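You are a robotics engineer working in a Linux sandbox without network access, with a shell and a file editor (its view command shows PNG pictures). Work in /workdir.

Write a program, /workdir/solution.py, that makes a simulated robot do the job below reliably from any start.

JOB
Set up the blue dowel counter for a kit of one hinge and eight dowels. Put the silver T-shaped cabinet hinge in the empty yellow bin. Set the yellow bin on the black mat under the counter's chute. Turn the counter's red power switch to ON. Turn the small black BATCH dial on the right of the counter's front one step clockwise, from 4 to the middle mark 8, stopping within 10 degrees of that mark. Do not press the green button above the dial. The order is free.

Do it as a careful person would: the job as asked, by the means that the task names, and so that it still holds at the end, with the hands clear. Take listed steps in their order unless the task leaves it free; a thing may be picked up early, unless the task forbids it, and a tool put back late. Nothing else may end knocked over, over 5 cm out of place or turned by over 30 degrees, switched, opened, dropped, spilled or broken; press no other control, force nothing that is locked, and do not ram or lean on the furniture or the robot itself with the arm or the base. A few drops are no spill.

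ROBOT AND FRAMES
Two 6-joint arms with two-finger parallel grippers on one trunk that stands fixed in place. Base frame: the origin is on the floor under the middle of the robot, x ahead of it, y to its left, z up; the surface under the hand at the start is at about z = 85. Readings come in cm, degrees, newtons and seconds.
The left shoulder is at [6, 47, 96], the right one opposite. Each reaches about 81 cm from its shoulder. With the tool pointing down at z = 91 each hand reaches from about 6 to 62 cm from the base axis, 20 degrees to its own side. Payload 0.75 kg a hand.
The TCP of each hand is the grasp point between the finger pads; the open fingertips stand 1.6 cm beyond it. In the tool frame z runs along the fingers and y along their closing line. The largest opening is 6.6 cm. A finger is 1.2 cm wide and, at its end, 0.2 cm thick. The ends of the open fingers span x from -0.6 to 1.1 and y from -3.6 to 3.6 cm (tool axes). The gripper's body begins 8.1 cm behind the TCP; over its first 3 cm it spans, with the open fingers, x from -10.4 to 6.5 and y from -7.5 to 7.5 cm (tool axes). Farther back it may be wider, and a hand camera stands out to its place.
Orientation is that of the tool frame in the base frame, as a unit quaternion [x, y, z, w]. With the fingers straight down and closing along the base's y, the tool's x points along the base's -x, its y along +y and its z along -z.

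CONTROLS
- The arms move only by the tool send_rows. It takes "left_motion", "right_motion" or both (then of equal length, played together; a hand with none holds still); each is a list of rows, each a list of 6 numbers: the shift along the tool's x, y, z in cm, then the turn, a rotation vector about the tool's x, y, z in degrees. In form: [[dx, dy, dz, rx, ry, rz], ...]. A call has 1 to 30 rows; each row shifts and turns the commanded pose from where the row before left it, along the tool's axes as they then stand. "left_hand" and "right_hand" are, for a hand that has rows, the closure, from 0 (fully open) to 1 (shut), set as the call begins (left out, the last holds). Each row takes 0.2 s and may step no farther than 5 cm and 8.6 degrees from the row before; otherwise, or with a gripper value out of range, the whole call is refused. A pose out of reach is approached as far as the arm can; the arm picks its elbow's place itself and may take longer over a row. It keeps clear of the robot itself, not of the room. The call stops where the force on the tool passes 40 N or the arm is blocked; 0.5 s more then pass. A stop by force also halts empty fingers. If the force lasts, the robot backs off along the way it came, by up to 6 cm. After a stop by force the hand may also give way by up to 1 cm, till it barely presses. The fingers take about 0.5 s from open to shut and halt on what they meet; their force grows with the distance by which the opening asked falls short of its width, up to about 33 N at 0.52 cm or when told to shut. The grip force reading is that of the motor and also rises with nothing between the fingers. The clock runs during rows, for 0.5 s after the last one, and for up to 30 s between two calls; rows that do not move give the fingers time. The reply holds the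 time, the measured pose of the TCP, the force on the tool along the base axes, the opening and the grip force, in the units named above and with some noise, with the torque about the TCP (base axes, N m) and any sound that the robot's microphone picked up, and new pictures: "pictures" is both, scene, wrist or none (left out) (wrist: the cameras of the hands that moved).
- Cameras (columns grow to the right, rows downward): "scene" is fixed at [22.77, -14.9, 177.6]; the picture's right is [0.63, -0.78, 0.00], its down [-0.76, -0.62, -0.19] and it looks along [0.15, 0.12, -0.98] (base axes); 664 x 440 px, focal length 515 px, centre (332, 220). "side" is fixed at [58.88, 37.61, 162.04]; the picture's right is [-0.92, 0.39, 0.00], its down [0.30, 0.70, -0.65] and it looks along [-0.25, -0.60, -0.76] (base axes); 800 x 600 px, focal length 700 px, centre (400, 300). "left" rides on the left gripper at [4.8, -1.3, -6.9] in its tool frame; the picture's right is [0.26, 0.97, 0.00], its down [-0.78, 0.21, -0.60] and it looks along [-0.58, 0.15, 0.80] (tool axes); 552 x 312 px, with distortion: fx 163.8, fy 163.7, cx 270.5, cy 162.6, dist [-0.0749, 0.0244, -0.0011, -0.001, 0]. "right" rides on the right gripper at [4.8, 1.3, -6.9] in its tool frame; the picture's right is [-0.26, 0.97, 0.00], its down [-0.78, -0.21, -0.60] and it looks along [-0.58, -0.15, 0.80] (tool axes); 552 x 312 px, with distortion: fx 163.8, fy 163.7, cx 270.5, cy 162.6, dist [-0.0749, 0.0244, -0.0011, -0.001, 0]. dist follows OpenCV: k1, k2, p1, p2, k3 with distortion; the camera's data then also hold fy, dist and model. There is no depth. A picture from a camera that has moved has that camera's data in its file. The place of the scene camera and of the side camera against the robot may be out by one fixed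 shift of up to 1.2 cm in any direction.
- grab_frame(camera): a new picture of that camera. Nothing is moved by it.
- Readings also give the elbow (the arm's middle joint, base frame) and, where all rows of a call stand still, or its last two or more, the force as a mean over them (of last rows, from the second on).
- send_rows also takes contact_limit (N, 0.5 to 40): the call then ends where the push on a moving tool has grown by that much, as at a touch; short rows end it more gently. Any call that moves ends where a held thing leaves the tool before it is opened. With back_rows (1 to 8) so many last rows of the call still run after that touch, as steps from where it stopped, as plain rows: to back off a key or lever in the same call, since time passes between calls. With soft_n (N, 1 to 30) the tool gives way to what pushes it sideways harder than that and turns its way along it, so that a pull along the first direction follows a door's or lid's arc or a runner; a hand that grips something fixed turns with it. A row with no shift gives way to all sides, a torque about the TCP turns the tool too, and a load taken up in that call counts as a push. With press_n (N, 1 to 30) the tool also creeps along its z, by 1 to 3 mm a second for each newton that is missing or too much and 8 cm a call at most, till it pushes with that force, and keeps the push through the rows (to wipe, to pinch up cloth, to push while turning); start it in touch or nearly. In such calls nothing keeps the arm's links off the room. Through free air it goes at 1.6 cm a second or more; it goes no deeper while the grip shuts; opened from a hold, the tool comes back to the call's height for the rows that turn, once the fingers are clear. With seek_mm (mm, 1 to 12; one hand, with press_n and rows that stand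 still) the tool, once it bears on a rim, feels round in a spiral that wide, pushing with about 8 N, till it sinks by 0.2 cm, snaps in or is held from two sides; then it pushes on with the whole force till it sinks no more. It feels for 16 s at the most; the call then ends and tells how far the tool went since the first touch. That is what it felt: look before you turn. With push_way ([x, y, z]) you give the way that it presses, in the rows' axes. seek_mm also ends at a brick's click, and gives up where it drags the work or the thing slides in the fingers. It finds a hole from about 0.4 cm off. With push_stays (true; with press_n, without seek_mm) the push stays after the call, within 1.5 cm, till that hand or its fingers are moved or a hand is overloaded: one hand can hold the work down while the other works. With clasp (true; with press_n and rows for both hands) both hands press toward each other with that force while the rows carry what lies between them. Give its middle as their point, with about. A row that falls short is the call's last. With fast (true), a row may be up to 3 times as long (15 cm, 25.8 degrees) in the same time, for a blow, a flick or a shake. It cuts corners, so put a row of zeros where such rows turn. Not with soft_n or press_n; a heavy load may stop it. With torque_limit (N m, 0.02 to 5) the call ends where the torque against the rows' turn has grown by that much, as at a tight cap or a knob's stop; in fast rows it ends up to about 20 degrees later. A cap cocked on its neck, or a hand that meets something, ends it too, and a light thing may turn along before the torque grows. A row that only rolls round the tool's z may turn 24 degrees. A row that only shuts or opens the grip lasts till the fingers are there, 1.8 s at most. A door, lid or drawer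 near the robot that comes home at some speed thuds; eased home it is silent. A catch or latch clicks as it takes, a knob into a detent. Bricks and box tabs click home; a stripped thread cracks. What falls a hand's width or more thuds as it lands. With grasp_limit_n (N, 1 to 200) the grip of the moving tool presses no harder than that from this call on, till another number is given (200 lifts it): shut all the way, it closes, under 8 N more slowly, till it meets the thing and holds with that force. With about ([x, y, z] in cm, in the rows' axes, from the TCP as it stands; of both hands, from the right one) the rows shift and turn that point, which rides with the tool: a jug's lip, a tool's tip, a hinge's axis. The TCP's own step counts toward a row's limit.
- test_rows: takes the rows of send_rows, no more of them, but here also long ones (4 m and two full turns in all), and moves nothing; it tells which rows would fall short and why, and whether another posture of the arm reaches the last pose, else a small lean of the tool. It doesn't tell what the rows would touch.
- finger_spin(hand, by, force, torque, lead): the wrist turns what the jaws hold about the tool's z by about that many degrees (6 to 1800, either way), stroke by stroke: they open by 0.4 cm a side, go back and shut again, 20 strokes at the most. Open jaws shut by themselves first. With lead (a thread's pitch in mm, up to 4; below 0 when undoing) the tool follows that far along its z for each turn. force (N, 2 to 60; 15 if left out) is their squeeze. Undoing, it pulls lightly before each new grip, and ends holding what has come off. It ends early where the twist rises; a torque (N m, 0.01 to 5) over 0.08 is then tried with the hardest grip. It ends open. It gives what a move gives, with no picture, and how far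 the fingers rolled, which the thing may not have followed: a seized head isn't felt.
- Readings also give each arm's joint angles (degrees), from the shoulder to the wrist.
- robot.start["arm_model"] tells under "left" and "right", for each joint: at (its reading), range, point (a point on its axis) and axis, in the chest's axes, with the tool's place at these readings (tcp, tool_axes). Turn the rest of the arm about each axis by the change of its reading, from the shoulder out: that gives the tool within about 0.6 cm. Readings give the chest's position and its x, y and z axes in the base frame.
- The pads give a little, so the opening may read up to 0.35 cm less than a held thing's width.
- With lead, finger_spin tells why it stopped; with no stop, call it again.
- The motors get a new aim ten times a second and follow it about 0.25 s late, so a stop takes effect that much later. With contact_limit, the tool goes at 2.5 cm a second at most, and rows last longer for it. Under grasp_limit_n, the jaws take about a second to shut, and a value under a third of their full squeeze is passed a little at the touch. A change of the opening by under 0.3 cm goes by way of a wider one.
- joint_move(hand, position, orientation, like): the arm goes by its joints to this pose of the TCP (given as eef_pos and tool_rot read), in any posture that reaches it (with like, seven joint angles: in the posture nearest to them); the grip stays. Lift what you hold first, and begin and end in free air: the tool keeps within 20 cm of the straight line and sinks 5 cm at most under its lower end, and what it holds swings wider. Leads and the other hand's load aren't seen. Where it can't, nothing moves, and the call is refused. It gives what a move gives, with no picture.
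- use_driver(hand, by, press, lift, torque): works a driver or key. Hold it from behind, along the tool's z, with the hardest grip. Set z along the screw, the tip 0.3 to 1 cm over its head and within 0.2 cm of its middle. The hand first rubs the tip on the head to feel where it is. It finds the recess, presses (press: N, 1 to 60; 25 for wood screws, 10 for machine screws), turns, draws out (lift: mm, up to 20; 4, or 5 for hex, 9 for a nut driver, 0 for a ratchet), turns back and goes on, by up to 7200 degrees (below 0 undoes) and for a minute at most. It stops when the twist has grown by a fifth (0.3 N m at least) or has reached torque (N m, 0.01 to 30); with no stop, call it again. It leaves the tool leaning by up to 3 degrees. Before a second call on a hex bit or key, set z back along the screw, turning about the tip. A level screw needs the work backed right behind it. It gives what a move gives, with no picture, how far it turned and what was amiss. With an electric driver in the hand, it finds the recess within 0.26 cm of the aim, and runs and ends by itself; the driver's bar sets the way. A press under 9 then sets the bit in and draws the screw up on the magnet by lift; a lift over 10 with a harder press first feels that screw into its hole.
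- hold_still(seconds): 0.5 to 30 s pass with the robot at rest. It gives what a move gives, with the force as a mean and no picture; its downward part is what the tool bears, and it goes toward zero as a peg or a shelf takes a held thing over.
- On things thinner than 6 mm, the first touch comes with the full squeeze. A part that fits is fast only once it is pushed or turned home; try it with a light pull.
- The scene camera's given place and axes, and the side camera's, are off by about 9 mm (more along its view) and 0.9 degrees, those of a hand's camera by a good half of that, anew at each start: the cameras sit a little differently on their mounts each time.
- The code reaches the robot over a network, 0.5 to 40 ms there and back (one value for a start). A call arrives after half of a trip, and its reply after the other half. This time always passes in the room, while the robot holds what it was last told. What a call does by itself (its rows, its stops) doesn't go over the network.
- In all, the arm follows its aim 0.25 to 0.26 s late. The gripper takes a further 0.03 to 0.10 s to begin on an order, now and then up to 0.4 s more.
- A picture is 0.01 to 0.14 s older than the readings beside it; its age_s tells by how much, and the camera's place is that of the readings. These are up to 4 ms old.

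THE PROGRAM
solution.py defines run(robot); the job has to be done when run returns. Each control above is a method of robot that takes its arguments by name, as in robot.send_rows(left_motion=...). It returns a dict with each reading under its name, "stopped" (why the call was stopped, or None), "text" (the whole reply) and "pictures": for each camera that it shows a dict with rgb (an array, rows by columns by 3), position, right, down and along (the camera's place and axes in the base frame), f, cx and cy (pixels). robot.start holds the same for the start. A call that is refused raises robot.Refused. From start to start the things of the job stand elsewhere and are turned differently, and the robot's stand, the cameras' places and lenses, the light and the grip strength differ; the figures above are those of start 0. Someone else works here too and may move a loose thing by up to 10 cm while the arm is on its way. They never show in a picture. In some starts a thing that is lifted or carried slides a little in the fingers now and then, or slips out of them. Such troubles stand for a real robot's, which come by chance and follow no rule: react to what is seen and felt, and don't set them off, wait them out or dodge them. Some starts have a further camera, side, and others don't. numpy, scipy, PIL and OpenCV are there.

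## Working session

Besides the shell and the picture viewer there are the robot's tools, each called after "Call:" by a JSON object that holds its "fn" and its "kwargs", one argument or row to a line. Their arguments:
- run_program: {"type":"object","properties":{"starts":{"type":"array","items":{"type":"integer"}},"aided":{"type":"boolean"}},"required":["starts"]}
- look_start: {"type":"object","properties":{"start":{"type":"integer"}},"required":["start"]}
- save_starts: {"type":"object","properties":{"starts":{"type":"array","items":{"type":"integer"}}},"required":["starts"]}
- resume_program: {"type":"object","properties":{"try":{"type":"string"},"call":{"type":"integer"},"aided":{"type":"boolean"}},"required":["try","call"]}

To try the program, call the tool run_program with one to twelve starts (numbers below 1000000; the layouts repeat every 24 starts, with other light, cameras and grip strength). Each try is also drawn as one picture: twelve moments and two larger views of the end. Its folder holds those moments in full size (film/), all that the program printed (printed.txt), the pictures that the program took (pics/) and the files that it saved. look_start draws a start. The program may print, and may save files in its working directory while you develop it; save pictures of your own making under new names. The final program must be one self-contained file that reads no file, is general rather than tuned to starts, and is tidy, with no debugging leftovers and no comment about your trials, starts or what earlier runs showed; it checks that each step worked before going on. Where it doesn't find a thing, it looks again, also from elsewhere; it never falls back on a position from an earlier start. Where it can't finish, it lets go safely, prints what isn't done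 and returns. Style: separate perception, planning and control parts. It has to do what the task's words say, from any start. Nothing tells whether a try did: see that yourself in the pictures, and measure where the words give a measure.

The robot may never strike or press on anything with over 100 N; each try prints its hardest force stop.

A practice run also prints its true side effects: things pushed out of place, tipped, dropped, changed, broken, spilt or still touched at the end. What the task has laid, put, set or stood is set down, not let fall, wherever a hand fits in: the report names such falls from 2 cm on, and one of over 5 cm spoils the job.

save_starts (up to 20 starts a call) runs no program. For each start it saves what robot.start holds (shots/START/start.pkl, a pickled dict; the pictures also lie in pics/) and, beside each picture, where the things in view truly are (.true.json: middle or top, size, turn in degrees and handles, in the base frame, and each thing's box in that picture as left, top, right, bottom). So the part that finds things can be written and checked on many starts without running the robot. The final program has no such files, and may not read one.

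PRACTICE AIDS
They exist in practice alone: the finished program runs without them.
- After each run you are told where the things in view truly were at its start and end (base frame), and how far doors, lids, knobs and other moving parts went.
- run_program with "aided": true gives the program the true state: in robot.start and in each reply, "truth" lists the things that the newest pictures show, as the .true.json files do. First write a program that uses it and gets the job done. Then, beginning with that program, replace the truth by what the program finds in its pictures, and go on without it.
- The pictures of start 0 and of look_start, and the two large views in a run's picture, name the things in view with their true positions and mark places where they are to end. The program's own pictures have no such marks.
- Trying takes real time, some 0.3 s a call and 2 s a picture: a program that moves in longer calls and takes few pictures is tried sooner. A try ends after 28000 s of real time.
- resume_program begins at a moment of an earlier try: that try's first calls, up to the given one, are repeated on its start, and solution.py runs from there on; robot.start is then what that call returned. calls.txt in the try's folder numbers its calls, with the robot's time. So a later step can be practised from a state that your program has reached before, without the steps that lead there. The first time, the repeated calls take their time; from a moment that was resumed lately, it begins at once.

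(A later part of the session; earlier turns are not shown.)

Call:
{"fn": "run_program", "kwargs": {
  "starts": [240,241,242,243,244,245,246,247,248,249,250,251]
}}

```text
start 240: the program ran to its end; ended at 261 s after 181 calls; force stops 0; side effects: none; picture: runs/018_start240/film.png
truly, at the start (base frame, cm): cup hinge middle [42.6, -9.1, 86.5], turned -48.0 degrees; counting bin middle [44.9, 9.3, 87.5], turned 80.0 degrees; dowel counter mat top [44.8, -15.0, 85.8], turned -90.0 degrees; dowel counter power switch middle [54.5, -3.5, 99.0], turned to 0.0 degrees (shut 0.0, open 90.0); dowel counter batch dial middle [54.5, -26.5, 99.0], turned to 0.0 degrees (shut 0.0, open 120.0); dowel counter count button middle [54.8, -28.0, 107.5], slid to -0.0 (shut 0.0, open 0.5); cup hinge cup middle [39.0, -5.2, 86.5], turned to -0.0 degrees (shut 0.0, open 100.0); angle bracket middle [37.2, 30.0, 86.8], turned -147.0 degrees; kit a bag middle [41.8, -47.0, 85.2]; angle bracket middle [44.2, 32.3, 86.8], turned -115.0 degrees; angle bracket middle [39.9, 34.1, 86.8], turned 25.0 degrees
truly, at the end (base frame, cm): cup hinge middle [47.0, -15.3, 87.0], turned -1.0 degrees; counting bin middle [44.9, -15.2, 88.3], turned 90.0 degrees; dowel counter mat top [44.8, -15.0, 85.8], turned -90.0 degrees; dowel counter power switch middle [54.5, -3.5, 99.0], turned to 90.0 degrees (shut 0.0, open 90.0); dowel counter batch dial middle [54.5, -26.5, 99.0], turned to 60.1 degrees (shut 0.0, open 120.0); kit a bag middle [41.8, -47.0, 85.2]; scale pan middle [55.8, 60.0, 94.6], slid to -0.0 (shut -0.3, open 1.4); angle bracket middle [39.9, 34.1, 86.8], turned 25.0 degrees; dowel counter count button middle [54.8, -28.0, 107.5], slid to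 -0.0 (shut 0.0, open 0.5); angle bracket middle [37.2, 30.0, 86.8], turned -147.0 degrees; sealer arm middle [57.8, -78.8, 102.6], turned to -0.0 degrees (shut 0.0, open 24.0); angle bracket middle [44.2, 32.3, 86.8], turned -115.0 degrees
truly, parts that move: dowel counter power switch turns from 0 (shut) to 90 (open) degrees: 0 at the start, 0 to 90 on the way, 90 at the end; dowel counter batch dial turns from 0 (shut) to 120 (open) degrees: 0 at the start, 0 to 60.1 on the way, 60.1 at the end; dowel counter count button slides from 0 (shut) to 5 (open) mm: -0 at the start, -0 to -0 on the way, -0 at the end; cup hinge cup turns from 0 (shut) to 100 (open) degrees: -0 at the start, -0 to 0.2 on the way, 0.2 at the end; counting scale article dial turns from 0 (shut) to 120 (open) degrees: 0 at the start, 0 to 0 on the way, 0 at the end; counting scale tare button slides from 0 (shut) to 5 (open) mm: -0 at the start, -0 to -0 on the way, -0 at the end; scale pan slides from -3 (shut) to 14 (open) mm: -0 at the start, -0 to -0 on the way, -0 at the end; sealer arm turns from 0 (shut) to 24 (open) degrees: -0 at the start, -0 to -0 on the way, -0 at the end
Done: turn the batch dial to 8
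Done: put the hinge in the bin
Done: set the bin on the mat
Done: turn the power switch on

start 241: the program ran to its end; ended at 301 s after 223 calls; force stops 0; side effects: none; picture: runs/018_start241/film.png
truly, at the start (base frame, cm): cup hinge middle [44.3, -10.0, 86.5], turned -32.0 degrees; counting bin middle [43.9, 20.5, 87.5], turned -102.0 degrees; dowel counter mat top [44.8, -5.0, 85.8], turned -90.0 degrees; dowel counter power switch middle [54.5, 6.5, 99.0], turned to 0.0 degrees (shut 0.0, open 90.0); dowel counter batch dial middle [54.5, -16.5, 99.0], turned to 0.0 degrees (shut 0.0, open 120.0); cup hinge cup middle [39.8, -7.3, 86.5], turned to -0.0 degrees (shut 0.0, open 100.0); dowel counter count button middle [54.8, -18.0, 107.5], slid to -0.0 (shut 0.0, open 0.5); angle bracket middle [37.2, 40.0, 86.8], turned -147.0 degrees; kit a bag middle [41.8, -37.0, 85.2]; angle bracket middle [44.2, 42.3, 86.8], turned -115.0 degrees; angle bracket middle [39.9, 44.1, 86.8], turned 25.0 degrees
truly, at the end (base frame, cm): cup hinge middle [46.5, -4.9, 87.0], turned 0.0 degrees; counting bin middle [44.4, -5.1, 88.3], turned -90.0 degrees; dowel counter mat top [44.8, -5.0, 85.8], turned -90.0 degrees; dowel counter power switch middle [54.5, 6.5, 99.0], turned to 90.0 degrees (shut 0.0, open 90.0); dowel counter batch dial middle [54.5, -16.5, 99.0], turned to 59.7 degrees (shut 0.0, open 120.0); counting scale article dial middle [38.6, 61.0, 93.8], turned to 0.0 degrees (shut 0.0, open 120.0); angle bracket middle [39.9, 44.1, 86.8], turned 25.0 degrees; angle bracket middle [37.2, 40.0, 86.8], turned -147.0 degrees; counting scale tare button middle [38.8, 80.0, 93.5], slid to -0.0 (shut 0.0, open 0.5); sealer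 arm middle [57.8, -68.8, 102.6], turned to -0.0 degrees (shut 0.0, open 24.0); angle bracket middle [44.2, 42.3, 86.8], turned -115.0 degrees; scale pan middle [55.8, 70.0, 94.6], slid to -0.0 (shut -0.3, open 1.4); kit a bag middle [41.8, -37.0, 85.2]
truly, parts that move: dowel counter power switch turns from 0 (shut) to 90 (open) degrees: 0 at the start, 0 to 90 on the way, 90 at the end; dowel counter batch dial turns from 0 (shut) to 120 (open) degrees: 0 at the start, 0 to 59.7 on the way, 59.7 at the end; cup hinge cup turns from 0 (shut) to 100 (open) degrees: -0 at the start, -0 to 0.8 on the way, 0.8 at the end; dowel counter count button slides from 0 (shut) to 5 (open) mm: -0 at the start, -0 to -0 on the way, -0 at the end; counting scale article dial turns from 0 (shut) to 120 (open) degrees: 0 at the start, 0 to 0 on the way, 0 at the end; counting scale tare button slides from 0 (shut) to 5 (open) mm: -0 at the start, -0 to -0 on the way, -0 at the end; scale pan slides from -3 (shut) to 14 (open) mm: -0 at the start, -0 to -0 on the way, -0 at the end; sealer arm turns from 0 (shut) to 24 (open) degrees: -0 at the start, -0 to -0 on the way, -0 at the end
Done: turn the batch dial to 8
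Done: put the hinge in the bin
Done: set the bin on the mat
Done: turn the power switch on

start 242: the program ran to its end; ended at 301 s after 225 calls; force stops 0; side effects: none; picture: runs/018_start242/film.png
truly, at the start (base frame, cm): cup hinge middle [42.8, -14.2, 86.5], turned 120.0 degrees; counting bin middle [43.2, 3.0, 87.5], turned 37.0 degrees; dowel counter mat top [44.8, -20.0, 85.8], turned -90.0 degrees; dowel counter power switch middle [54.5, -8.5, 99.0], turned to 0.0 degrees (shut 0.0, open 90.0); dowel counter batch dial middle [54.5, -31.5, 99.0], turned to 0.0 degrees (shut 0.0, open 120.0); dowel counter count button middle [54.8, -33.0, 107.5], slid to -0.0 (shut 0.0, open 0.5); cup hinge cup middle [45.5, -18.7, 86.5], turned to -0.0 degrees (shut 0.0, open 100.0); angle bracket middle [37.2, 25.0, 86.8], turned -147.0 degrees; angle bracket middle [44.2, 27.3, 86.8], turned -115.0 degrees; angle bracket middle [39.9, 29.1, 86.8], turned 25.0 degrees; kit a bag middle [41.8, -52.0, 85.2]
truly, at the end (base frame, cm): cup hinge middle [44.4, -22.5, 86.9], turned -98.0 degrees; counting bin middle [44.7, -20.2, 88.3], turned 90.0 degrees; dowel counter mat top [44.8, -20.0, 85.8], turned -90.0 degrees; dowel counter power switch middle [54.5, -8.5, 99.0], turned to 89.5 degrees (shut 0.0, open 90.0); dowel counter batch dial middle [54.5, -31.5, 99.0], turned to 59.2 degrees (shut 0.0, open 120.0); counting scale article dial middle [38.6, 46.0, 93.8], turned to 0.0 degrees (shut 0.0, open 120.0); counting scale tare button middle [38.8, 65.0, 93.5], slid to -0.0 (shut 0.0, open 0.5); kit a bag middle [41.8, -52.0, 85.2]; scale pan middle [55.8, 55.0, 94.6], slid to -0.0 (shut -0.3, open 1.4); dowel counter count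 button middle [54.8, -33.0, 107.5], slid to -0.0 (shut 0.0, open 0.5); angle bracket middle [39.9, 29.1, 86.8], turned 25.0 degrees; sealer arm middle [57.8, -83.8, 102.6], turned to -0.0 degrees (shut 0.0, open 24.0); angle bracket middle [37.2, 25.0, 86.8], turned -147.0 degrees; angle bracket middle [44.2, 27.3, 86.8], turned -115.0 degrees
truly, parts that move: dowel counter power switch turns from 0 (shut) to 90 (open) degrees: 0 at the start, 0 to 89.5 on the way, 89.5 at the end; dowel counter batch dial turns from 0 (shut) to 120 (open) degrees: 0 at the start, 0 to 59.2 on the way, 59.2 at the end; dowel counter count button slides from 0 (shut) to 5 (open) mm: -0 at the start, -0 to -0 on the way, -0 at the end; cup hinge cup turns from 0 (shut) to 100 (open) degrees: -0 at the start, -0 to -0 on the way, 0 at the end; counting scale article dial turns from 0 (shut) to 120 (open) degrees: 0 at the start, 0 to 0 on the way, 0 at the end; counting scale tare button slides from 0 (shut) to 5 (open) mm: -0 at the start, -0 to -0 on the way, -0 at the end; scale pan slides from -3 (shut) to 14 (open) mm: -0 at the start, -0 to -0 on the way, -0 at the end; sealer arm turns from 0 (shut) to 24 (open) degrees: -0 at the start, -0 to -0 on the way, -0 at the end
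Done: turn the batch dial to 8
Done: put the hinge in the bin
Done: set the bin on the mat
Done: turn the power switch on

start 243: the program ran to its end; ended at 510 s after 324 calls; force stops 0; side effects: none; picture: runs/018_start243/film.png
truly, at the start (base frame, cm): cup hinge middle [42.3, -4.6, 86.5], turned -115.0 degrees; counting bin middle [47.8, 19.7, 87.5], turned 1.0 degrees; dowel counter mat top [44.8, -5.0, 85.8], turned -90.0 degrees; dowel counter power switch middle [54.5, 6.5, 99.0], turned to 0.0 degrees (shut 0.0, open 90.0); dowel counter batch dial middle [54.5, -16.5, 99.0], turned to 0.0 degrees (shut 0.0, open 120.0); dowel counter count button middle [54.8, -18.0, 107.5], slid to -0.0 (shut 0.0, open 0.5); cup hinge cup middle [44.5, 0.2, 86.5], turned to -0.0 degrees (shut 0.0, open 100.0); angle bracket middle [37.2, 40.0, 86.8], turned -147.0 degrees; angle bracket middle [44.2, 42.3, 86.8], turned -115.0 degrees; angle bracket middle [39.9, 44.1, 86.8], turned 25.0 degrees; kit a bag middle [41.8, -37.0, 85.2]
truly, at the end (base frame, cm): cup hinge middle [46.4, -6.1, 86.9], turned -39.0 degrees; counting bin middle [45.4, -4.9, 88.3], turned 90.0 degrees; dowel counter mat top [44.8, -5.0, 85.8], turned -90.0 degrees; dowel counter power switch middle [54.5, 6.5, 99.0], turned to 90.0 degrees (shut 0.0, open 90.0); dowel counter batch dial middle [54.5, -16.5, 99.0], turned to 59.9 degrees (shut 0.0, open 120.0); angle bracket middle [37.2, 40.0, 86.8], turned -147.0 degrees; sealer arm middle [57.8, -68.8, 102.6], turned to -0.0 degrees (shut 0.0, open 24.0); angle bracket middle [44.2, 42.3, 86.8], turned -115.0 degrees; kit a bag middle [41.8, -37.0, 85.2]
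truly, parts that move: dowel counter power switch turns from 0 (shut) to 90 (open) degrees: 0 at the start, 0 to 90 on the way, 90 at the end; dowel counter batch dial turns from 0 (shut) to 120 (open) degrees: 0 at the start, 0 to 59.9 on the way, 59.9 at the end; dowel counter count button slides from 0 (shut) to 5 (open) mm: -0 at the start, -0 to -0 on the way, -0 at the end; cup hinge cup turns from 0 (shut) to 100 (open) degrees: -0 at the start, -0 to -0 on the way, -0 at the end; counting scale article dial turns from 0 (shut) to 120 (open) degrees: 0 at the start, 0 to 0 on the way, 0 at the end; scale pan slides from -3 (shut) to 14 (open) mm: -0 at the start, -0 to -0 on the way, -0 at the end; counting scale tare button slides from 0 (shut) to 5 (open) mm: -0 at the start, -0 to -0 on the way, -0 at the end; sealer arm turns from 0 (shut) to 24 (open) degrees: -0 at the start, -0 to -0 on the way, -0 at the end
Setback: the hinge isn't in the fingers.
Setback: the left arm stopped: stopped in row 13 (left hand): the held thing left the tool; the commanded pose is now the measured one.
Done: turn the batch dial to 8
Done: put the hinge in the bin
Done: set the bin on the mat
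Done: turn the power switch on

start 244: the program ran to its end; ended at 296 s after 208 calls; force stops 0; side effects: none; picture: runs/018_start244/film.png
truly, at the start (base frame, cm): cup hinge middle [42.2, -5.0, 86.5], turned -175.0 degrees; counting bin middle [44.1, 24.0, 87.5], turned -84.0 degrees; dowel counter mat top [49.8, 0.0, 85.8], turned -90.0 degrees; dowel counter power switch middle [59.4, 11.5, 99.0], turned to 0.0 degrees (shut 0.0, open 90.0); dowel counter batch dial middle [59.5, -11.5, 99.0], turned to 0.0 degrees (shut 0.0, open 120.0); cup hinge cup middle [47.5, -4.5, 86.5], turned to -0.0 degrees (shut 0.0, open 100.0); dowel counter count button middle [59.8, -13.0, 107.5], slid to -0.0 (shut 0.0, open 0.5); kit a bag middle [46.8, -32.0, 85.2]; angle bracket middle [42.1, 45.0, 86.8], turned -147.0 degrees
truly, at the end (base frame, cm): cup hinge middle [48.2, -0.3, 86.9], turned 179.0 degrees; counting bin middle [49.8, -0.5, 88.3], turned -90.0 degrees; dowel counter mat top [49.8, 0.0, 85.8], turned -90.0 degrees; dowel counter power switch middle [59.4, 11.5, 99.0], turned to 90.0 degrees (shut 0.0, open 90.0); dowel counter batch dial middle [59.5, -11.5, 99.0], turned to 59.7 degrees (shut 0.0, open 120.0); angle bracket middle [42.1, 45.0, 86.8], turned -147.0 degrees; angle bracket middle [49.2, 47.3, 86.8], turned -115.0 degrees; sealer arm middle [62.8, -63.8, 102.6], turned to -0.0 degrees (shut 0.0, open 24.0); kit a bag middle [46.8, -32.0, 85.2]
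truly, parts that move: dowel counter power switch turns from 0 (shut) to 90 (open) degrees: 0 at the start, 0 to 90 on the way, 90 at the end; dowel counter batch dial turns from 0 (shut) to 120 (open) degrees: 0 at the start, 0 to 59.7 on the way, 59.7 at the end; cup hinge cup turns from 0 (shut) to 100 (open) degrees: -0 at the start, -0 to -0 on the way, 0 at the end; dowel counter count button slides from 0 (shut) to 5 (open) mm: -0 at the start, -0 to -0 on the way, -0 at the end; scale pan slides from -3 (shut) to 14 (open) mm: -0 at the start, -0 to -0 on the way, -0 at the end; sealer arm turns from 0 (shut) to 24 (open) degrees: -0 at the start, -0 to -0 on the way, -0 at the end; counting scale article dial turns from 0 (shut) to 120 (open) degrees: 0 at the start, 0 to 0 on the way, 0 at the end; counting scale tare button slides from 0 (shut) to 5 (open) mm: -0 at the start, -0 to -0 on the way, -0 at the end
Setback: the left arm stopped: stopped in row 12 (left hand): the held thing left the tool; the commanded pose is now the measured one.
Done: turn the batch dial to 8
Done: put the hinge in the bin
Done: set the bin on the mat
Done: turn the power switch on

start 245: the program ran to its end; ended at 238 s after 173 calls; force stops 0; side effects: none; picture: runs/018_start245/film.png
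truly, at the start (base frame, cm): cup hinge middle [38.3, -0.2, 86.5], turned -120.0 degrees; counting bin middle [54.4, 25.1, 87.5], turned -149.0 degrees; dowel counter mat top [44.8, -5.0, 85.8], turned -90.0 degrees; dowel counter power switch middle [54.5, 6.5, 99.0], turned to 0.0 degrees (shut 0.0, open 90.0); dowel counter batch dial middle [54.5, -16.5, 99.0], turned to 0.0 degrees (shut 0.0, open 120.0); cup hinge cup middle [41.0, 4.4, 86.5], turned to -0.0 degrees (shut 0.0, open 100.0); dowel counter count button middle [54.8, -18.0, 107.5], slid to -0.0 (shut 0.0, open 0.5); angle bracket middle [37.2, 40.0, 86.8], turned -147.0 degrees; kit a bag middle [41.8, -37.0, 85.2]; angle bracket middle [44.2, 42.3, 86.8], turned -115.0 degrees; angle bracket middle [39.9, 44.1, 86.8], turned 25.0 degrees
truly, at the end (base frame, cm): cup hinge middle [46.5, -5.9, 86.9], turned -20.0 degrees; counting bin middle [44.6, -5.1, 88.3], turned -90.0 degrees; dowel counter mat top [44.8, -5.0, 85.8], turned -90.0 degrees; dowel counter power switch middle [54.5, 6.5, 99.0], turned to 90.0 degrees (shut 0.0, open 90.0); dowel counter batch dial middle [54.5, -16.5, 99.0], turned to 60.0 degrees (shut 0.0, open 120.0); counting scale article dial middle [38.6, 61.0, 93.8], turned to 0.0 degrees (shut 0.0, open 120.0); angle bracket middle [39.9, 44.1, 86.8], turned 25.0 degrees; angle bracket middle [37.2, 40.0, 86.8], turned -147.0 degrees; sealer arm middle [57.8, -68.8, 102.6], turned to -0.0 degrees (shut 0.0, open 24.0); angle bracket middle [44.2, 42.3, 86.8], turned -115.0 degrees; scale pan middle [55.8, 70.0, 94.6], slid to -0.0 (shut -0.3, open 1.4); kit a bag middle [41.8, -37.0, 85.2]
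truly, parts that move: dowel counter power switch turns from 0 (shut) to 90 (open) degrees: 0 at the start, 0 to 90 on the way, 90 at the end; dowel counter batch dial turns from 0 (shut) to 120 (open) degrees: 0 at the start, 0 to 60 on the way, 60 at the end; cup hinge cup turns from 0 (shut) to 100 (open) degrees: -0 at the start, -0 to -0 on the way, 0 at the end; dowel counter count button slides from 0 (shut) to 5 (open) mm: -0 at the start, -0 to -0 on the way, -0 at the end; counting scale article dial turns from 0 (shut) to 120 (open) degrees: 0 at the start, 0 to 0 on the way, 0 at the end; scale pan slides from -3 (shut) to 14 (open) mm: -0 at the start, -0 to -0 on the way, -0 at the end; sealer arm turns from 0 (shut) to 24 (open) degrees: -0 at the start, -0 to -0 on the way, -0 at the end; counting scale tare button slides from 0 (shut) to 5 (open) mm: -0 at the start, -0 to -0 on the way, -0 at the end
Done: turn the batch dial to 8
Done: put the hinge in the bin
Done: set the bin on the mat
Done: turn the power switch on

start 246: the program ran to its end; ended at 496 s after 313 calls; force stops 0; side effects: none; picture: runs/018_start246/film.png
truly, at the start (base frame, cm): cup hinge middle [50.7, -14.3, 86.5], turned 177.0 degrees; counting bin middle [47.9, 9.8, 87.5], turned -30.0 degrees; dowel counter mat top [54.8, -15.0, 85.8], turned -90.0 degrees; dowel counter power switch middle [64.5, -3.5, 99.0], turned to 0.0 degrees (shut 0.0, open 90.0); dowel counter batch dial middle [64.5, -26.5, 99.0], turned to 0.0 degrees (shut 0.0, open 120.0); dowel counter count button middle [64.8, -28.0, 107.5], slid to -0.0 (shut 0.0, open 0.5); cup hinge cup middle [56.0, -14.6, 86.5], turned to -0.0 degrees (shut 0.0, open 100.0); kit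 a bag middle [51.8, -47.0, 85.2]; angle bracket middle [47.2, 30.0, 86.8], turned -147.0 degrees; angle bracket middle [54.2, 32.3, 86.8], turned -115.0 degrees; angle bracket middle [49.9, 34.1, 86.8], turned 25.0 degrees
truly, at the end (base frame, cm): cup hinge middle [52.9, -15.0, 86.9], turned 178.0 degrees; counting bin middle [54.7, -15.1, 88.3], turned -91.0 degrees; dowel counter mat top [54.8, -15.0, 85.8], turned -90.0 degrees; dowel counter power switch middle [64.5, -3.5, 99.0], turned to 90.0 degrees (shut 0.0, open 90.0); dowel counter batch dial middle [64.5, -26.5, 99.0], turned to 60.0 degrees (shut 0.0, open 120.0); counting scale article dial middle [48.6, 51.0, 93.8], turned to 0.0 degrees (shut 0.0, open 120.0); kit a bag middle [51.8, -47.0, 85.2]; angle bracket middle [49.9, 34.1, 86.8], turned 25.0 degrees; angle bracket middle [47.2, 30.0, 86.8], turned -147.0 degrees; scale pan middle [65.8, 60.0, 94.6], slid to -0.0 (shut -0.3, open 1.4)
truly, parts that move: dowel counter power switch turns from 0 (shut) to 90 (open) degrees: 0 at the start, 0 to 90 on the way, 90 at the end; dowel counter batch dial turns from 0 (shut) to 120 (open) degrees: 0 at the start, 0 to 60 on the way, 60 at the end; dowel counter count button slides from 0 (shut) to 5 (open) mm: -0 at the start, -0 to -0 on the way, -0 at the end; cup hinge cup turns from 0 (shut) to 100 (open) degrees: -0 at the start, -0 to -0 on the way, 0 at the end; counting scale article dial turns from 0 (shut) to 120 (open) degrees: 0 at the start, 0 to 0 on the way, 0 at the end; scale pan slides from -3 (shut) to 14 (open) mm: -0 at the start, -0 to -0 on the way, -0 at the end; sealer arm turns from 0 (shut) to 24 (open) degrees: -0 at the start, -0 to -0 on the way, -0 at the end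; counting scale tare button slides from 0 (shut) to 5 (open) mm: -0 at the start, -0 to -0 on the way, -0 at the end
Setback: the hinge or its goal isn't seen where the hand can get at it.
Done: turn the batch dial to 8
Done: put the hinge in the bin
Done: set the bin on the mat
Done: turn the power switch on

start 247: the program ran to its end; ended at 254 s after 195 calls; force stops 0; side effects: none; picture: runs/018_start247/film.png
truly, at the start (base frame, cm): cup hinge middle [36.8, -13.6, 86.5], turned 146.0 degrees; counting bin middle [42.4, 13.9, 87.5], turned -56.0 degrees; dowel counter mat top [44.8, -15.0, 85.8], turned -90.0 degrees; dowel counter power switch middle [54.5, -3.5, 99.0], turned to 0.0 degrees (shut 0.0, open 90.0); dowel counter batch dial middle [54.5, -26.5, 99.0], turned to 0.0 degrees (shut 0.0, open 120.0); dowel counter count button middle [54.8, -28.0, 107.5], slid to -0.0 (shut 0.0, open 0.5); cup hinge cup middle [41.2, -16.5, 86.5], turned to -0.0 degrees (shut 0.0, open 100.0); angle bracket middle [37.2, 30.0, 86.8], turned -147.0 degrees; angle bracket middle [44.2, 32.3, 86.8], turned -115.0 degrees; angle bracket middle [39.9, 34.1, 86.8], turned 25.0 degrees; kit a bag middle [41.8, -47.0, 85.2]
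truly, at the end (base frame, cm): cup hinge middle [42.8, -14.5, 86.9], turned 180.0 degrees; counting bin middle [44.5, -15.0, 88.3], turned -90.0 degrees; dowel counter mat top [44.8, -15.0, 85.8], turned -90.0 degrees; dowel counter power switch middle [54.5, -3.5, 99.0], turned to 90.0 degrees (shut 0.0, open 90.0); dowel counter batch dial middle [54.5, -26.5, 99.0], turned to 60.5 degrees (shut 0.0, open 120.0); counting scale article dial middle [38.6, 51.0, 93.8], turned to 0.0 degrees (shut 0.0, open 120.0); counting scale tare button middle [38.8, 70.0, 93.5], slid to -0.0 (shut 0.0, open 0.5); kit a bag middle [41.8, -47.0, 85.2]; scale pan middle [55.8, 60.0, 94.6], slid to -0.0 (shut -0.3, open 1.4); angle bracket middle [39.9, 34.1, 86.8], turned 25.0 degrees; dowel counter count button middle [54.8, -28.0, 107.5], slid to -0.0 (shut 0.0, open 0.5); sealer arm middle [57.8, -78.8, 102.6], turned to -0.0 degrees (shut 0.0, open 24.0); angle bracket middle [37.2, 30.0, 86.8], turned -147.0 degrees; angle bracket middle [44.2, 32.3, 86.8], turned -115.0 degrees
truly, parts that move: dowel counter power switch turns from 0 (shut) to 90 (open) degrees: 0 at the start, 0 to 90 on the way, 90 at the end; dowel counter batch dial turns from 0 (shut) to 120 (open) degrees: 0 at the start, 0 to 60.5 on the way, 60.5 at the end; dowel counter count button slides from 0 (shut) to 5 (open) mm: -0 at the start, -0 to -0 on the way, -0 at the end; cup hinge cup turns from 0 (shut) to 100 (open) degrees: -0 at the start, -0 to -0 on the way, 0 at the end; counting scale article dial turns from 0 (shut) to 120 (open) degrees: 0 at the start, 0 to 0 on the way, 0 at the end; counting scale tare button slides from 0 (shut) to 5 (open) mm: -0 at the start, -0 to -0 on the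 way, -0 at the end; scale pan slides from -3 (shut) to 14 (open) mm: -0 at the start, -0 to -0 on the way, -0 at the end; sealer arm turns from 0 (shut) to 24 (open) degrees: -0 at the start, -0 to -0 on the way, -0 at the end
Done: turn the batch dial to 8
Done: put the hinge in the bin
Done: set the bin on the mat
Done: turn the power switch on

start 248: the program ran to its end; ended at 346 s after 239 calls; force stops 0; side effects: none; picture: runs/018_start248/film.png
truly, at the start (base frame, cm): cup hinge middle [45.0, 5.0, 86.5], turned -169.0 degrees; counting bin middle [54.6, 26.3, 87.5], turned -169.0 degrees; dowel counter mat top [49.8, 0.0, 85.8], turned -90.0 degrees; dowel counter power switch middle [59.5, 11.5, 99.0], turned to 0.0 degrees (shut 0.0, open 90.0); dowel counter batch dial middle [59.5, -11.5, 99.0], turned to 0.0 degrees (shut 0.0, open 120.0); dowel counter count button middle [59.8, -13.0, 107.5], slid to -0.0 (shut 0.0, open 0.5); cup hinge cup middle [50.2, 6.0, 86.5], turned to -0.0 degrees (shut 0.0, open 100.0); angle bracket middle [42.2, 45.0, 86.8], turned -147.0 degrees; angle bracket middle [49.2, 47.3, 86.8], turned -115.0 degrees; kit a bag middle [46.8, -32.0, 85.2]; angle bracket middle [44.9, 49.1, 86.8], turned 25.0 degrees
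truly, at the end (base frame, cm): cup hinge middle [50.0, -1.9, 86.9], turned -81.0 degrees; counting bin middle [49.6, 0.0, 88.3], turned -90.0 degrees; dowel counter mat top [49.8, 0.0, 85.8], turned -90.0 degrees; dowel counter power switch middle [59.5, 11.5, 99.0], turned to 90.0 degrees (shut 0.0, open 90.0); dowel counter batch dial middle [59.5, -11.5, 99.0], turned to 59.7 degrees (shut 0.0, open 120.0); counting scale article dial middle [43.6, 66.0, 93.8], turned to 0.0 degrees (shut 0.0, open 120.0); angle bracket middle [42.2, 45.0, 86.8], turned -147.0 degrees; angle bracket middle [44.9, 49.1, 86.8], turned 25.0 degrees; angle bracket middle [49.2, 47.3, 86.8], turned -115.0 degrees; sealer arm middle [62.8, -63.8, 102.6], turned to -0.0 degrees (shut 0.0, open 24.0); counting scale tare button middle [43.8, 85.0, 93.5], slid to -0.0 (shut 0.0, open 0.5); kit a bag middle [46.8, -32.0, 85.2]; scale pan middle [60.8, 75.0, 94.6], slid to -0.0 (shut -0.3, open 1.4)
truly, parts that move: dowel counter power switch turns from 0 (shut) to 90 (open) degrees: 0 at the start, 0 to 90 on the way, 90 at the end; dowel counter batch dial turns from 0 (shut) to 120 (open) degrees: 0 at the start, 0 to 59.7 on the way, 59.7 at the end; dowel counter count button slides from 0 (shut) to 5 (open) mm: -0 at the start, -0 to -0 on the way, -0 at the end; cup hinge cup turns from 0 (shut) to 100 (open) degrees: -0 at the start, -0 to -0 on the way, 0 at the end; counting scale article dial turns from 0 (shut) to 120 (open) degrees: 0 at the start, 0 to 0 on the way, 0 at the end; counting scale tare button slides from 0 (shut) to 5 (open) mm: -0 at the start, -0 to -0 on the way, -0 at the end; scale pan slides from -3 (shut) to 14 (open) mm: -0 at the start, -0 to -0 on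 the way, -0 at the end; sealer arm turns from 0 (shut) to 24 (open) degrees: -0 at the start, -0 to -0 on the way, -0 at the end
Done: turn the batch dial to 8
Done: put the hinge in the bin
Done: set the bin on the mat
Done: turn the power switch on

start 249: the program ran to its end; ended at 249 s after 187 calls; force stops 0; side effects: none; picture: runs/018_start249/film.png
truly, at the start (base frame, cm): cup hinge middle [39.8, -9.5, 86.5], turned -18.0 degrees; counting bin middle [40.8, 13.6, 87.5], turned 89.0 degrees; dowel counter mat top [44.8, -5.0, 85.8], turned -90.0 degrees; dowel counter power switch middle [54.5, 6.5, 99.0], turned to 0.0 degrees (shut 0.0, open 90.0); dowel counter batch dial middle [54.5, -16.5, 99.0], turned to 0.0 degrees (shut 0.0, open 120.0); cup hinge cup middle [34.8, -7.8, 86.5], turned to -0.0 degrees (shut 0.0, open 100.0); dowel counter count button middle [54.8, -18.0, 107.5], slid to -0.0 (shut 0.0, open 0.5); kit a bag middle [41.8, -37.0, 85.2]; angle bracket middle [37.2, 40.0, 86.8], turned -147.0 degrees; angle bracket middle [44.2, 42.3, 86.8], turned -115.0 degrees; angle bracket middle [39.9, 44.1, 86.8], turned 25.0 degrees
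truly, at the end (base frame, cm): cup hinge middle [46.8, -5.1, 86.9], turned 1.0 degrees; counting bin middle [44.7, -5.1, 88.3], turned 90.0 degrees; dowel counter mat top [44.8, -5.0, 85.8], turned -90.0 degrees; dowel counter power switch middle [54.5, 6.5, 99.0], turned to 90.0 degrees (shut 0.0, open 90.0); dowel counter batch dial middle [54.5, -16.5, 99.0], turned to 59.8 degrees (shut 0.0, open 120.0); counting scale article dial middle [38.6, 61.0, 93.8], turned to 0.0 degrees (shut 0.0, open 120.0); angle bracket middle [39.9, 44.1, 86.8], turned 25.0 degrees; angle bracket middle [37.2, 40.0, 86.8], turned -147.0 degrees; sealer arm middle [57.8, -68.8, 102.6], turned to -0.0 degrees (shut 0.0, open 24.0); angle bracket middle [44.2, 42.3, 86.8], turned -115.0 degrees; scale pan middle [55.8, 70.0, 94.6], slid to -0.0 (shut -0.3, open 1.4); kit a bag middle [41.8, -37.0, 85.2]
truly, parts that move: dowel counter power switch turns from 0 (shut) to 90 (open) degrees: 0 at the start, 0 to 90 on the way, 90 at the end; dowel counter batch dial turns from 0 (shut) to 120 (open) degrees: 0 at the start, 0 to 59.8 on the way, 59.8 at the end; cup hinge cup turns from 0 (shut) to 100 (open) degrees: -0 at the start, -0 to -0 on the way, 0 at the end; dowel counter count button slides from 0 (shut) to 5 (open) mm: -0 at the start, -0 to -0 on the way, -0 at the end; counting scale article dial turns from 0 (shut) to 120 (open) degrees: 0 at the start, 0 to 0 on the way, 0 at the end; counting scale tare button slides from 0 (shut) to 5 (open) mm: -0 at the start, -0 to -0 on the way, -0 at the end; scale pan slides from -3 (shut) to 14 (open) mm: -0 at the start, -0 to -0 on the way, -0 at the end; sealer arm turns from 0 (shut) to 24 (open) degrees: -0 at the start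, -0 to -0 on the way, -0 at the end
Done: turn the batch dial to 8
Done: put the hinge in the bin
Done: set the bin on the mat
Done: turn the power switch on

start 250: the program ran to its end; ended at 268 s after 197 calls; force stops 1, the hardest at 40 N; side effects: none; picture: runs/018_start250/film.png
truly, at the start (base frame, cm): cup hinge middle [47.7, 4.7, 86.5], turned -39.0 degrees; counting bin middle [47.1, 22.5, 87.5], turned 19.0 degrees; dowel counter mat top [49.8, 0.0, 85.8], turned -90.0 degrees; dowel counter power switch middle [59.5, 11.5, 99.0], turned to 0.0 degrees (shut 0.0, open 90.0); dowel counter batch dial middle [59.5, -11.5, 99.0], turned to 0.0 degrees (shut 0.0, open 120.0); cup hinge cup middle [43.6, 8.1, 86.5], turned to -0.0 degrees (shut 0.0, open 100.0); angle bracket middle [42.2, 45.0, 86.8], turned -147.0 degrees; dowel counter count button middle [59.8, -13.0, 107.5], slid to -0.0 (shut 0.0, open 0.5); angle bracket middle [49.2, 47.3, 86.8], turned -115.0 degrees; angle bracket middle [44.9, 49.1, 86.8], turned 25.0 degrees; kit a bag middle [46.8, -32.0, 85.2]
truly, at the end (base frame, cm): cup hinge middle [50.3, 1.7, 86.9], turned 80.0 degrees; counting bin middle [49.7, 0.1, 88.3], turned 90.0 degrees; dowel counter mat top [49.8, 0.0, 85.8], turned -90.0 degrees; dowel counter power switch middle [59.5, 11.5, 99.0], turned to 90.0 degrees (shut 0.0, open 90.0); dowel counter batch dial middle [59.5, -11.5, 99.0], turned to 59.8 degrees (shut 0.0, open 120.0); angle bracket middle [42.2, 45.0, 86.8], turned -147.0 degrees; angle bracket middle [44.9, 49.1, 86.8], turned 25.0 degrees; angle bracket middle [49.2, 47.3, 86.8], turned -115.0 degrees; sealer arm middle [62.8, -63.8, 102.6], turned to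 -0.0 degrees (shut 0.0, open 24.0); scale pan middle [60.8, 75.0, 94.6], slid to -0.0 (shut -0.3, open 1.4); kit a bag middle [46.8, -32.0, 85.2]
truly, parts that move: dowel counter power switch turns from 0 (shut) to 90 (open) degrees: 0 at the start, 0 to 90 on the way, 90 at the end; dowel counter batch dial turns from 0 (shut) to 120 (open) degrees: 0 at the start, 0 to 59.8 on the way, 59.8 at the end; cup hinge cup turns from 0 (shut) to 100 (open) degrees: -0 at the start, -0 to -0 on the way, 0 at the end; dowel counter count button slides from 0 (shut) to 5 (open) mm: -0 at the start, -0 to -0 on the way, -0 at the end; counting scale article dial turns from 0 (shut) to 120 (open) degrees: 0 at the start, 0 to 0 on the way, 0 at the end; counting scale tare button slides from 0 (shut) to 5 (open) mm: -0 at the start, -0 to -0 on the way, -0 at the end; scale pan slides from -3 (shut) to 14 (open) mm: -0 at the start, -0 to -0 on the way, -0 at the end; sealer arm turns from 0 (shut) to 24 (open) degrees: -0 at the start, -0 to -0 on the way, -0 at the end
Setback: the left arm stopped: stopped in row 20 (left hand): the force on the tool passed its limit at 40 N (the readings are from after the stop); the commanded pose is now the measured one.
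Done: turn the batch dial to 8
Done: put the hinge in the bin
Done: set the bin on the mat
Done: turn the power switch on

start 251: the program ran to its end; ended at 252 s after 178 calls; force stops 0; side effects: none; picture: runs/018_start251/film.png
truly, at the start (base frame, cm): cup hinge middle [37.5, 8.2, 86.5], turned 50.0 degrees; counting bin middle [45.1, 26.0, 87.5], turned -110.0 degrees; dowel counter mat top [44.8, 5.0, 85.8], turned -90.0 degrees; dowel counter power switch middle [54.4, 16.5, 99.0], turned to 0.0 degrees (shut 0.0, open 90.0); dowel counter batch dial middle [54.5, -6.5, 99.0], turned to 0.0 degrees (shut 0.0, open 120.0); cup hinge cup middle [34.1, 4.1, 86.5], turned to -0.0 degrees (shut 0.0, open 100.0); dowel counter count button middle [54.8, -8.0, 107.5], slid to -0.0 (shut 0.0, open 0.5); kit a bag middle [41.8, -27.0, 85.2]; angle bracket middle [37.1, 50.0, 86.8], turned -147.0 degrees; angle bracket middle [44.2, 52.3, 86.8], turned -115.0 degrees; angle bracket middle [39.9, 54.1, 86.8], turned 25.0 degrees
truly, at the end (base frame, cm): cup hinge middle [46.6, 5.6, 86.9], turned 20.0 degrees; counting bin middle [44.6, 4.8, 88.3], turned -90.0 degrees; dowel counter mat top [44.8, 5.0, 85.8], turned -90.0 degrees; dowel counter power switch middle [54.4, 16.5, 99.0], turned to 90.0 degrees (shut 0.0, open 90.0); dowel counter batch dial middle [54.5, -6.5, 99.0], turned to 60.2 degrees (shut 0.0, open 120.0); sealer arm middle [57.8, -58.8, 102.6], turned to -0.0 degrees (shut 0.0, open 24.0); kit a bag middle [41.8, -27.0, 85.2]
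truly, parts that move: dowel counter power switch turns from 0 (shut) to 90 (open) degrees: 0 at the start, 0 to 90 on the way, 90 at the end; dowel counter batch dial turns from 0 (shut) to 120 (open) degrees: 0 at the start, 0 to 60.2 on the way, 60.2 at the end; cup hinge cup turns from 0 (shut) to 100 (open) degrees: -0 at the start, -0 to 0.1 on the way, 0 at the end; dowel counter count button slides from 0 (shut) to 5 (open) mm: -0 at the start, -0 to -0 on the way, -0 at the end; counting scale article dial turns from 0 (shut) to 120 (open) degrees: 0 at the start, 0 to 0 on the way, 0 at the end; scale pan slides from -3 (shut) to 14 (open) mm: -0 at the start, -0 to -0 on the way, -0 at the end; counting scale tare button slides from 0 (shut) to 5 (open) mm: -0 at the start, -0 to -0 on the way, -0 at the end; sealer arm turns from 0 (shut) to 24 (open) degrees: -0 at the start, -0 to -0 on the way, -0 at the end
Done: turn the batch dial to 8
Done: put the hinge in the bin
Done: set the bin on the mat
Done: turn the power switch on
```

View /workdir/runs/018_start250/film.png

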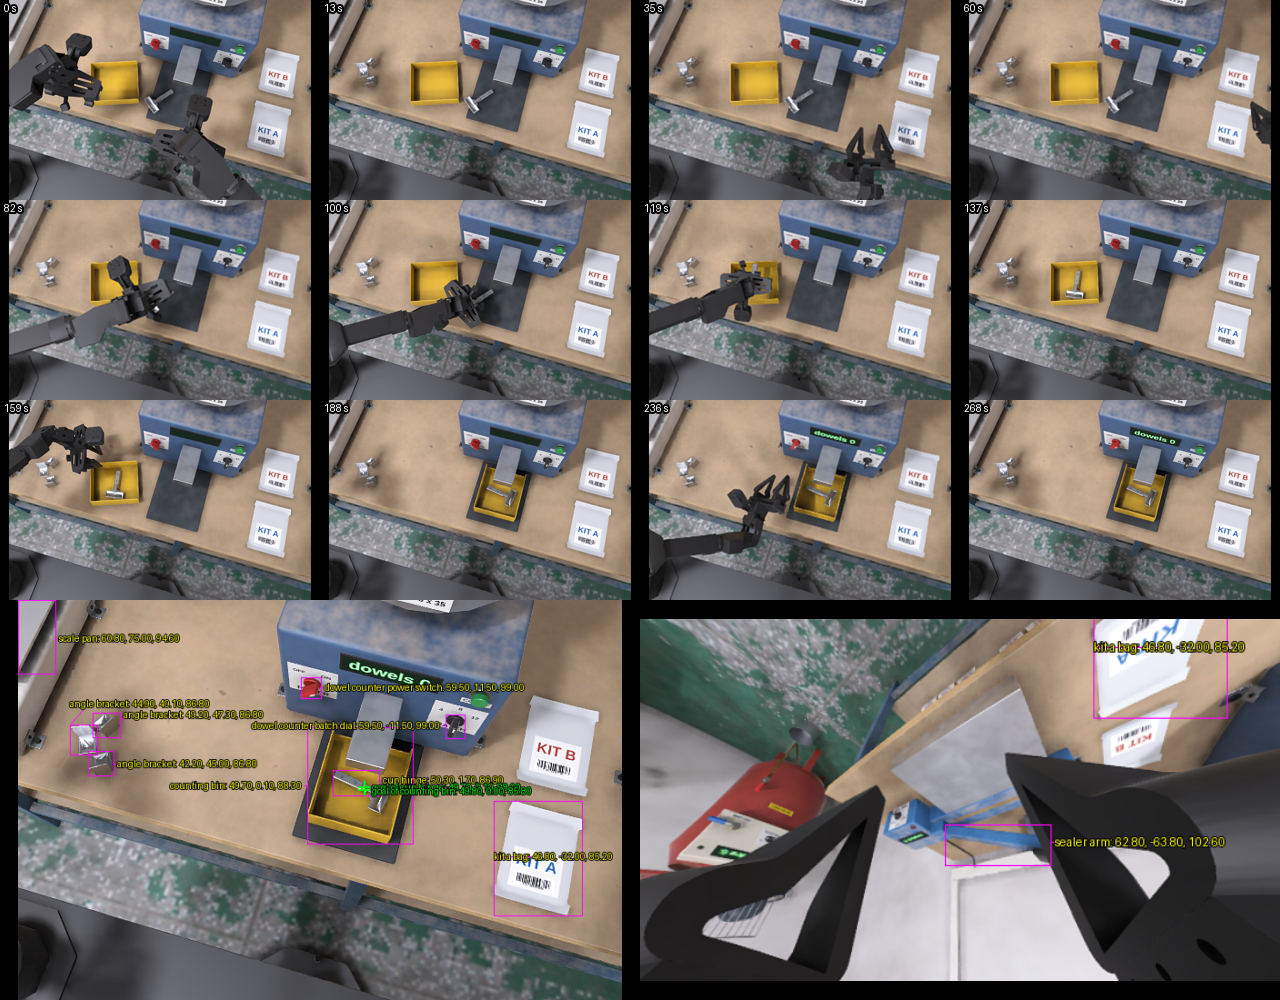

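```bash
cd /workdir/runs/018_start250; ls; ls pics | head -100 | tr '\n' ' '; echo; grep -n -i "stop" calls.txt | cut -c1-400; cut -c1-170 calls.txt | sed -n 1,200p
```

```text
calls.txt
film
film.png
pics
printed.txt
solution.py
000_left.json 000_left.png 000_right.json 000_right.png 000_scene.json 000_scene.png 000_side.json 000_side.png 001_left.json 001_left.png 002_right.json 002_right.png 014_scene.json 014_scene.png 015_side.json 015_side.png 016_scene.json 016_scene.png 019_right.json 019_right.png 022_right.json 022_right.png 025_right.json 025_right.png 030_right.json 030_right.png 033_right.json 033_right.png 043_right.json 043_right.png 046_right.json 046_right.png 059_right.json 059_right.png 067_scene.json 067_scene.png 071_left.json 071_left.png 073_left.json 073_left.png 076_left.json 076_left.png 081_left.json 081_left.png 084_left.json 084_left.png 095_scene.json 095_scene.png 096_left.json 096_left.png 103_scene.json 103_scene.png 104_left.json 104_left.png 106_scene.json 106_scene.png 107_left.json 107_left.png 115_scene.json 115_scene.png 116_left.json 116_left.png 132_scene.json 132_scene.png 138_scene.json 138_scene.png 139_left.json 139_left.png 141_scene.json 141_scene.png 142_left.json 142_left.png 144_scene.json 144_scene.png 145_left.json 145_left.png 166_scene.json 166_scene.png 174_left.json 174_left.png 177_left.json 177_left.png 191_scene.json 191_scene.png 198_left.json 198_left.png 202_left.json 202_left.png 215_left.json 215_left.png 225_scene.json 225_scene.png 
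1 0.1 s grab_frame
2 0.1 s grab_frame
3 1.2 s joint_move
4 2.2 s joint_move
5 3.5 s joint_move
6 4.8 s joint_move
7 6.1 s joint_move
8 7.4 s joint_move
9 8.7 s joint_move
10 9.9 s joint_move
11 11.2 s joint_move
12 11.2 s grab_frame
13 12.2 s grab_frame
14 12.9 s grab_frame
15 16.1 s send_rows
16 17.3 s joint_move
17 17.4 s grab_frame
18 18.9 s joint_move
19 18.9 s grab_frame
20 20.0 s joint_move
21 21.0 s joint_move
22 21.0 s grab_frame
23 22.4 s joint_move
24 23.5 s joint_move
25 24.5 s joint_move
26 24.6 s grab_frame
27 26.0 s joint_move
28 27.1 s joint_move
29 27.1 s grab_frame
30 28.4 s send_rows
31 29.7 s joint_move
32 31.0 s joint_move
33 32.2 s joint_move
34 33.5 s joint_move
35 34.8 s joint_move
36 35.9 s joint_move
37 35.9 s grab_frame
38 37.1 s send_rows
39 39.0 s send_rows
40 39.0 s grab_frame
41 40.4 s send_rows
42 41.7 s send_rows
43 43.5 s send_rows
44 44.6 s send_rows
45 48.4 s send_rows
46 49.5 s send_rows
47 51.7 s send_rows
48 52.8 s send_rows
49 53.7 s send_rows
50 53.8 s grab_frame
51 55.5 s send_rows
52 56.7 s joint_move
53 58.1 s joint_move
54 60.1 s joint_move
55 61.5 s joint_move
56 62.9 s joint_move
57 62.9 s grab_frame
58 68.0 s send_rows
59 69.2 s joint_move
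60 69.2 s grab_frame
61 70.8 s joint_move
62 70.8 s grab_frame
63 71.8 s joint_move
64 72.9 s joint_move
65 72.9 s grab_frame
66 74.4 s joint_move
67 75.5 s joint_move
68 76.5 s joint_move
69 76.6 s grab_frame
70 78.0 s joint_move
71 79.1 s joint_move
72 79.2 s grab_frame
73 82.4 s send_rows
74 83.6 s joint_move
75 84.8 s joint_move
76 86.0 s joint_move
77 87.2 s joint_move
78 88.4 s joint_move
79 89.6 s joint_move
80 90.8 s joint_move
81 90.8 s grab_frame
82 90.9 s grab_frame
83 95.7 s joint_move
84 96.8 s joint_move
85 97.9 s joint_move
86 99.0 s joint_move
87 100.1 s joint_move
88 100.2 s grab_frame
89 100.2 s grab_frame
90 105.3 s send_rows
91 105.3 s grab_frame
92 105.3 s grab_frame
93 109.8 s send_rows
94 111.3 s send_rows
95 112.3 s send_rows
96 113.4 s send_rows
97 119.4 s send_rows
98 119.4 s grab_frame
99 119.5 s grab_frame
100 123.1 s send_rows
101 124.7 s send_rows
102 125.6 s send_rows
103 126.9 s send_rows
104 128.7 s send_rows
105 129.8 s joint_move
106 130.8 s joint_move
107 131.8 s joint_move
108 132.8 s joint_move
109 133.8 s joint_move
110 134.8 s joint_move
111 135.8 s joint_move
112 136.8 s joint_move
113 136.9 s grab_frame
114 145.4 s send_rows
115 146.5 s joint_move
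116 147.6 s joint_move
117 148.6 s joint_move
118 148.6 s grab_frame
119 148.7 s grab_frame
120 153.4 s joint_move
121 153.4 s grab_frame
122 153.5 s grab_frame
123 158.5 s send_rows
124 158.5 s grab_frame
125 158.6 s grab_frame
126 163.9 s send_rows
127 165.3 s send_rows
128 166.2 s send_rows
129 167.4 s send_rows
130 172.5 s send_rows
131 173.5 s send_rows
132 174.4 s send_rows
133 175.9 s send_rows
134 177.5 s send_rows
135 178.4 s send_rows
136 179.6 s send_rows
137 181.8 s send_rows
138 183.0 s joint_move
139 184.1 s joint_move
140 185.3 s joint_move
141 186.4 s joint_move
142 187.6 s joint_move
143 187.6 s grab_frame
144 191.7 s send_rows
145 193.3 s joint_move
146 194.7 s joint_move
147 196.7 s joint_move
148 198.1 s joint_move
149 199.2 s joint_move
150 199.2 s grab_frame
151 200.5 s send_rows
152 202.4 s send_rows
153 202.5 s grab_frame
154 203.8 s send_rows
155 205.2 s send_rows
156 206.9 s send_rows
157 208.1 s send_rows
158 212.5 s send_rows
159 213.7 s send_rows
160 215.8 s send_rows
161 217.0 s joint_move
162 218.4 s joint_move
163 220.4 s joint_move
164 221.8 s joint_move
165 223.1 s joint_move
166 223.2 s grab_frame
167 227.2 s send_rows
168 228.8 s joint_move
169 230.2 s joint_move
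170 232.2 s joint_move
171 233.6 s joint_move
172 234.7 s joint_move
173 234.7 s grab_frame
174 236.0 s send_rows
175 238.1 s send_rows
176 238.2 s grab_frame
177 239.6 s send_rows
178 245.8 s send_rows
179 246.7 s send_rows
180 247.6 s send_rows
181 249.4 s send_rows
182 250.5 s send_rows
183 252.3 s send_rows
184 253.4 s send_rows
185 255.6 s send_rows
186 256.7 s send_rows
187 257.6 s send_rows
188 257.7 s grab_frame
189 259.5 s send_rows
190 260.7 s joint_move
191 262.0 s joint_move
192 263.3 s joint_move
193 264.6 s joint_move
194 265.9 s joint_move
195 267.1 s joint_move
196 268.4 s joint_move
197 268.4 s grab_frame
```

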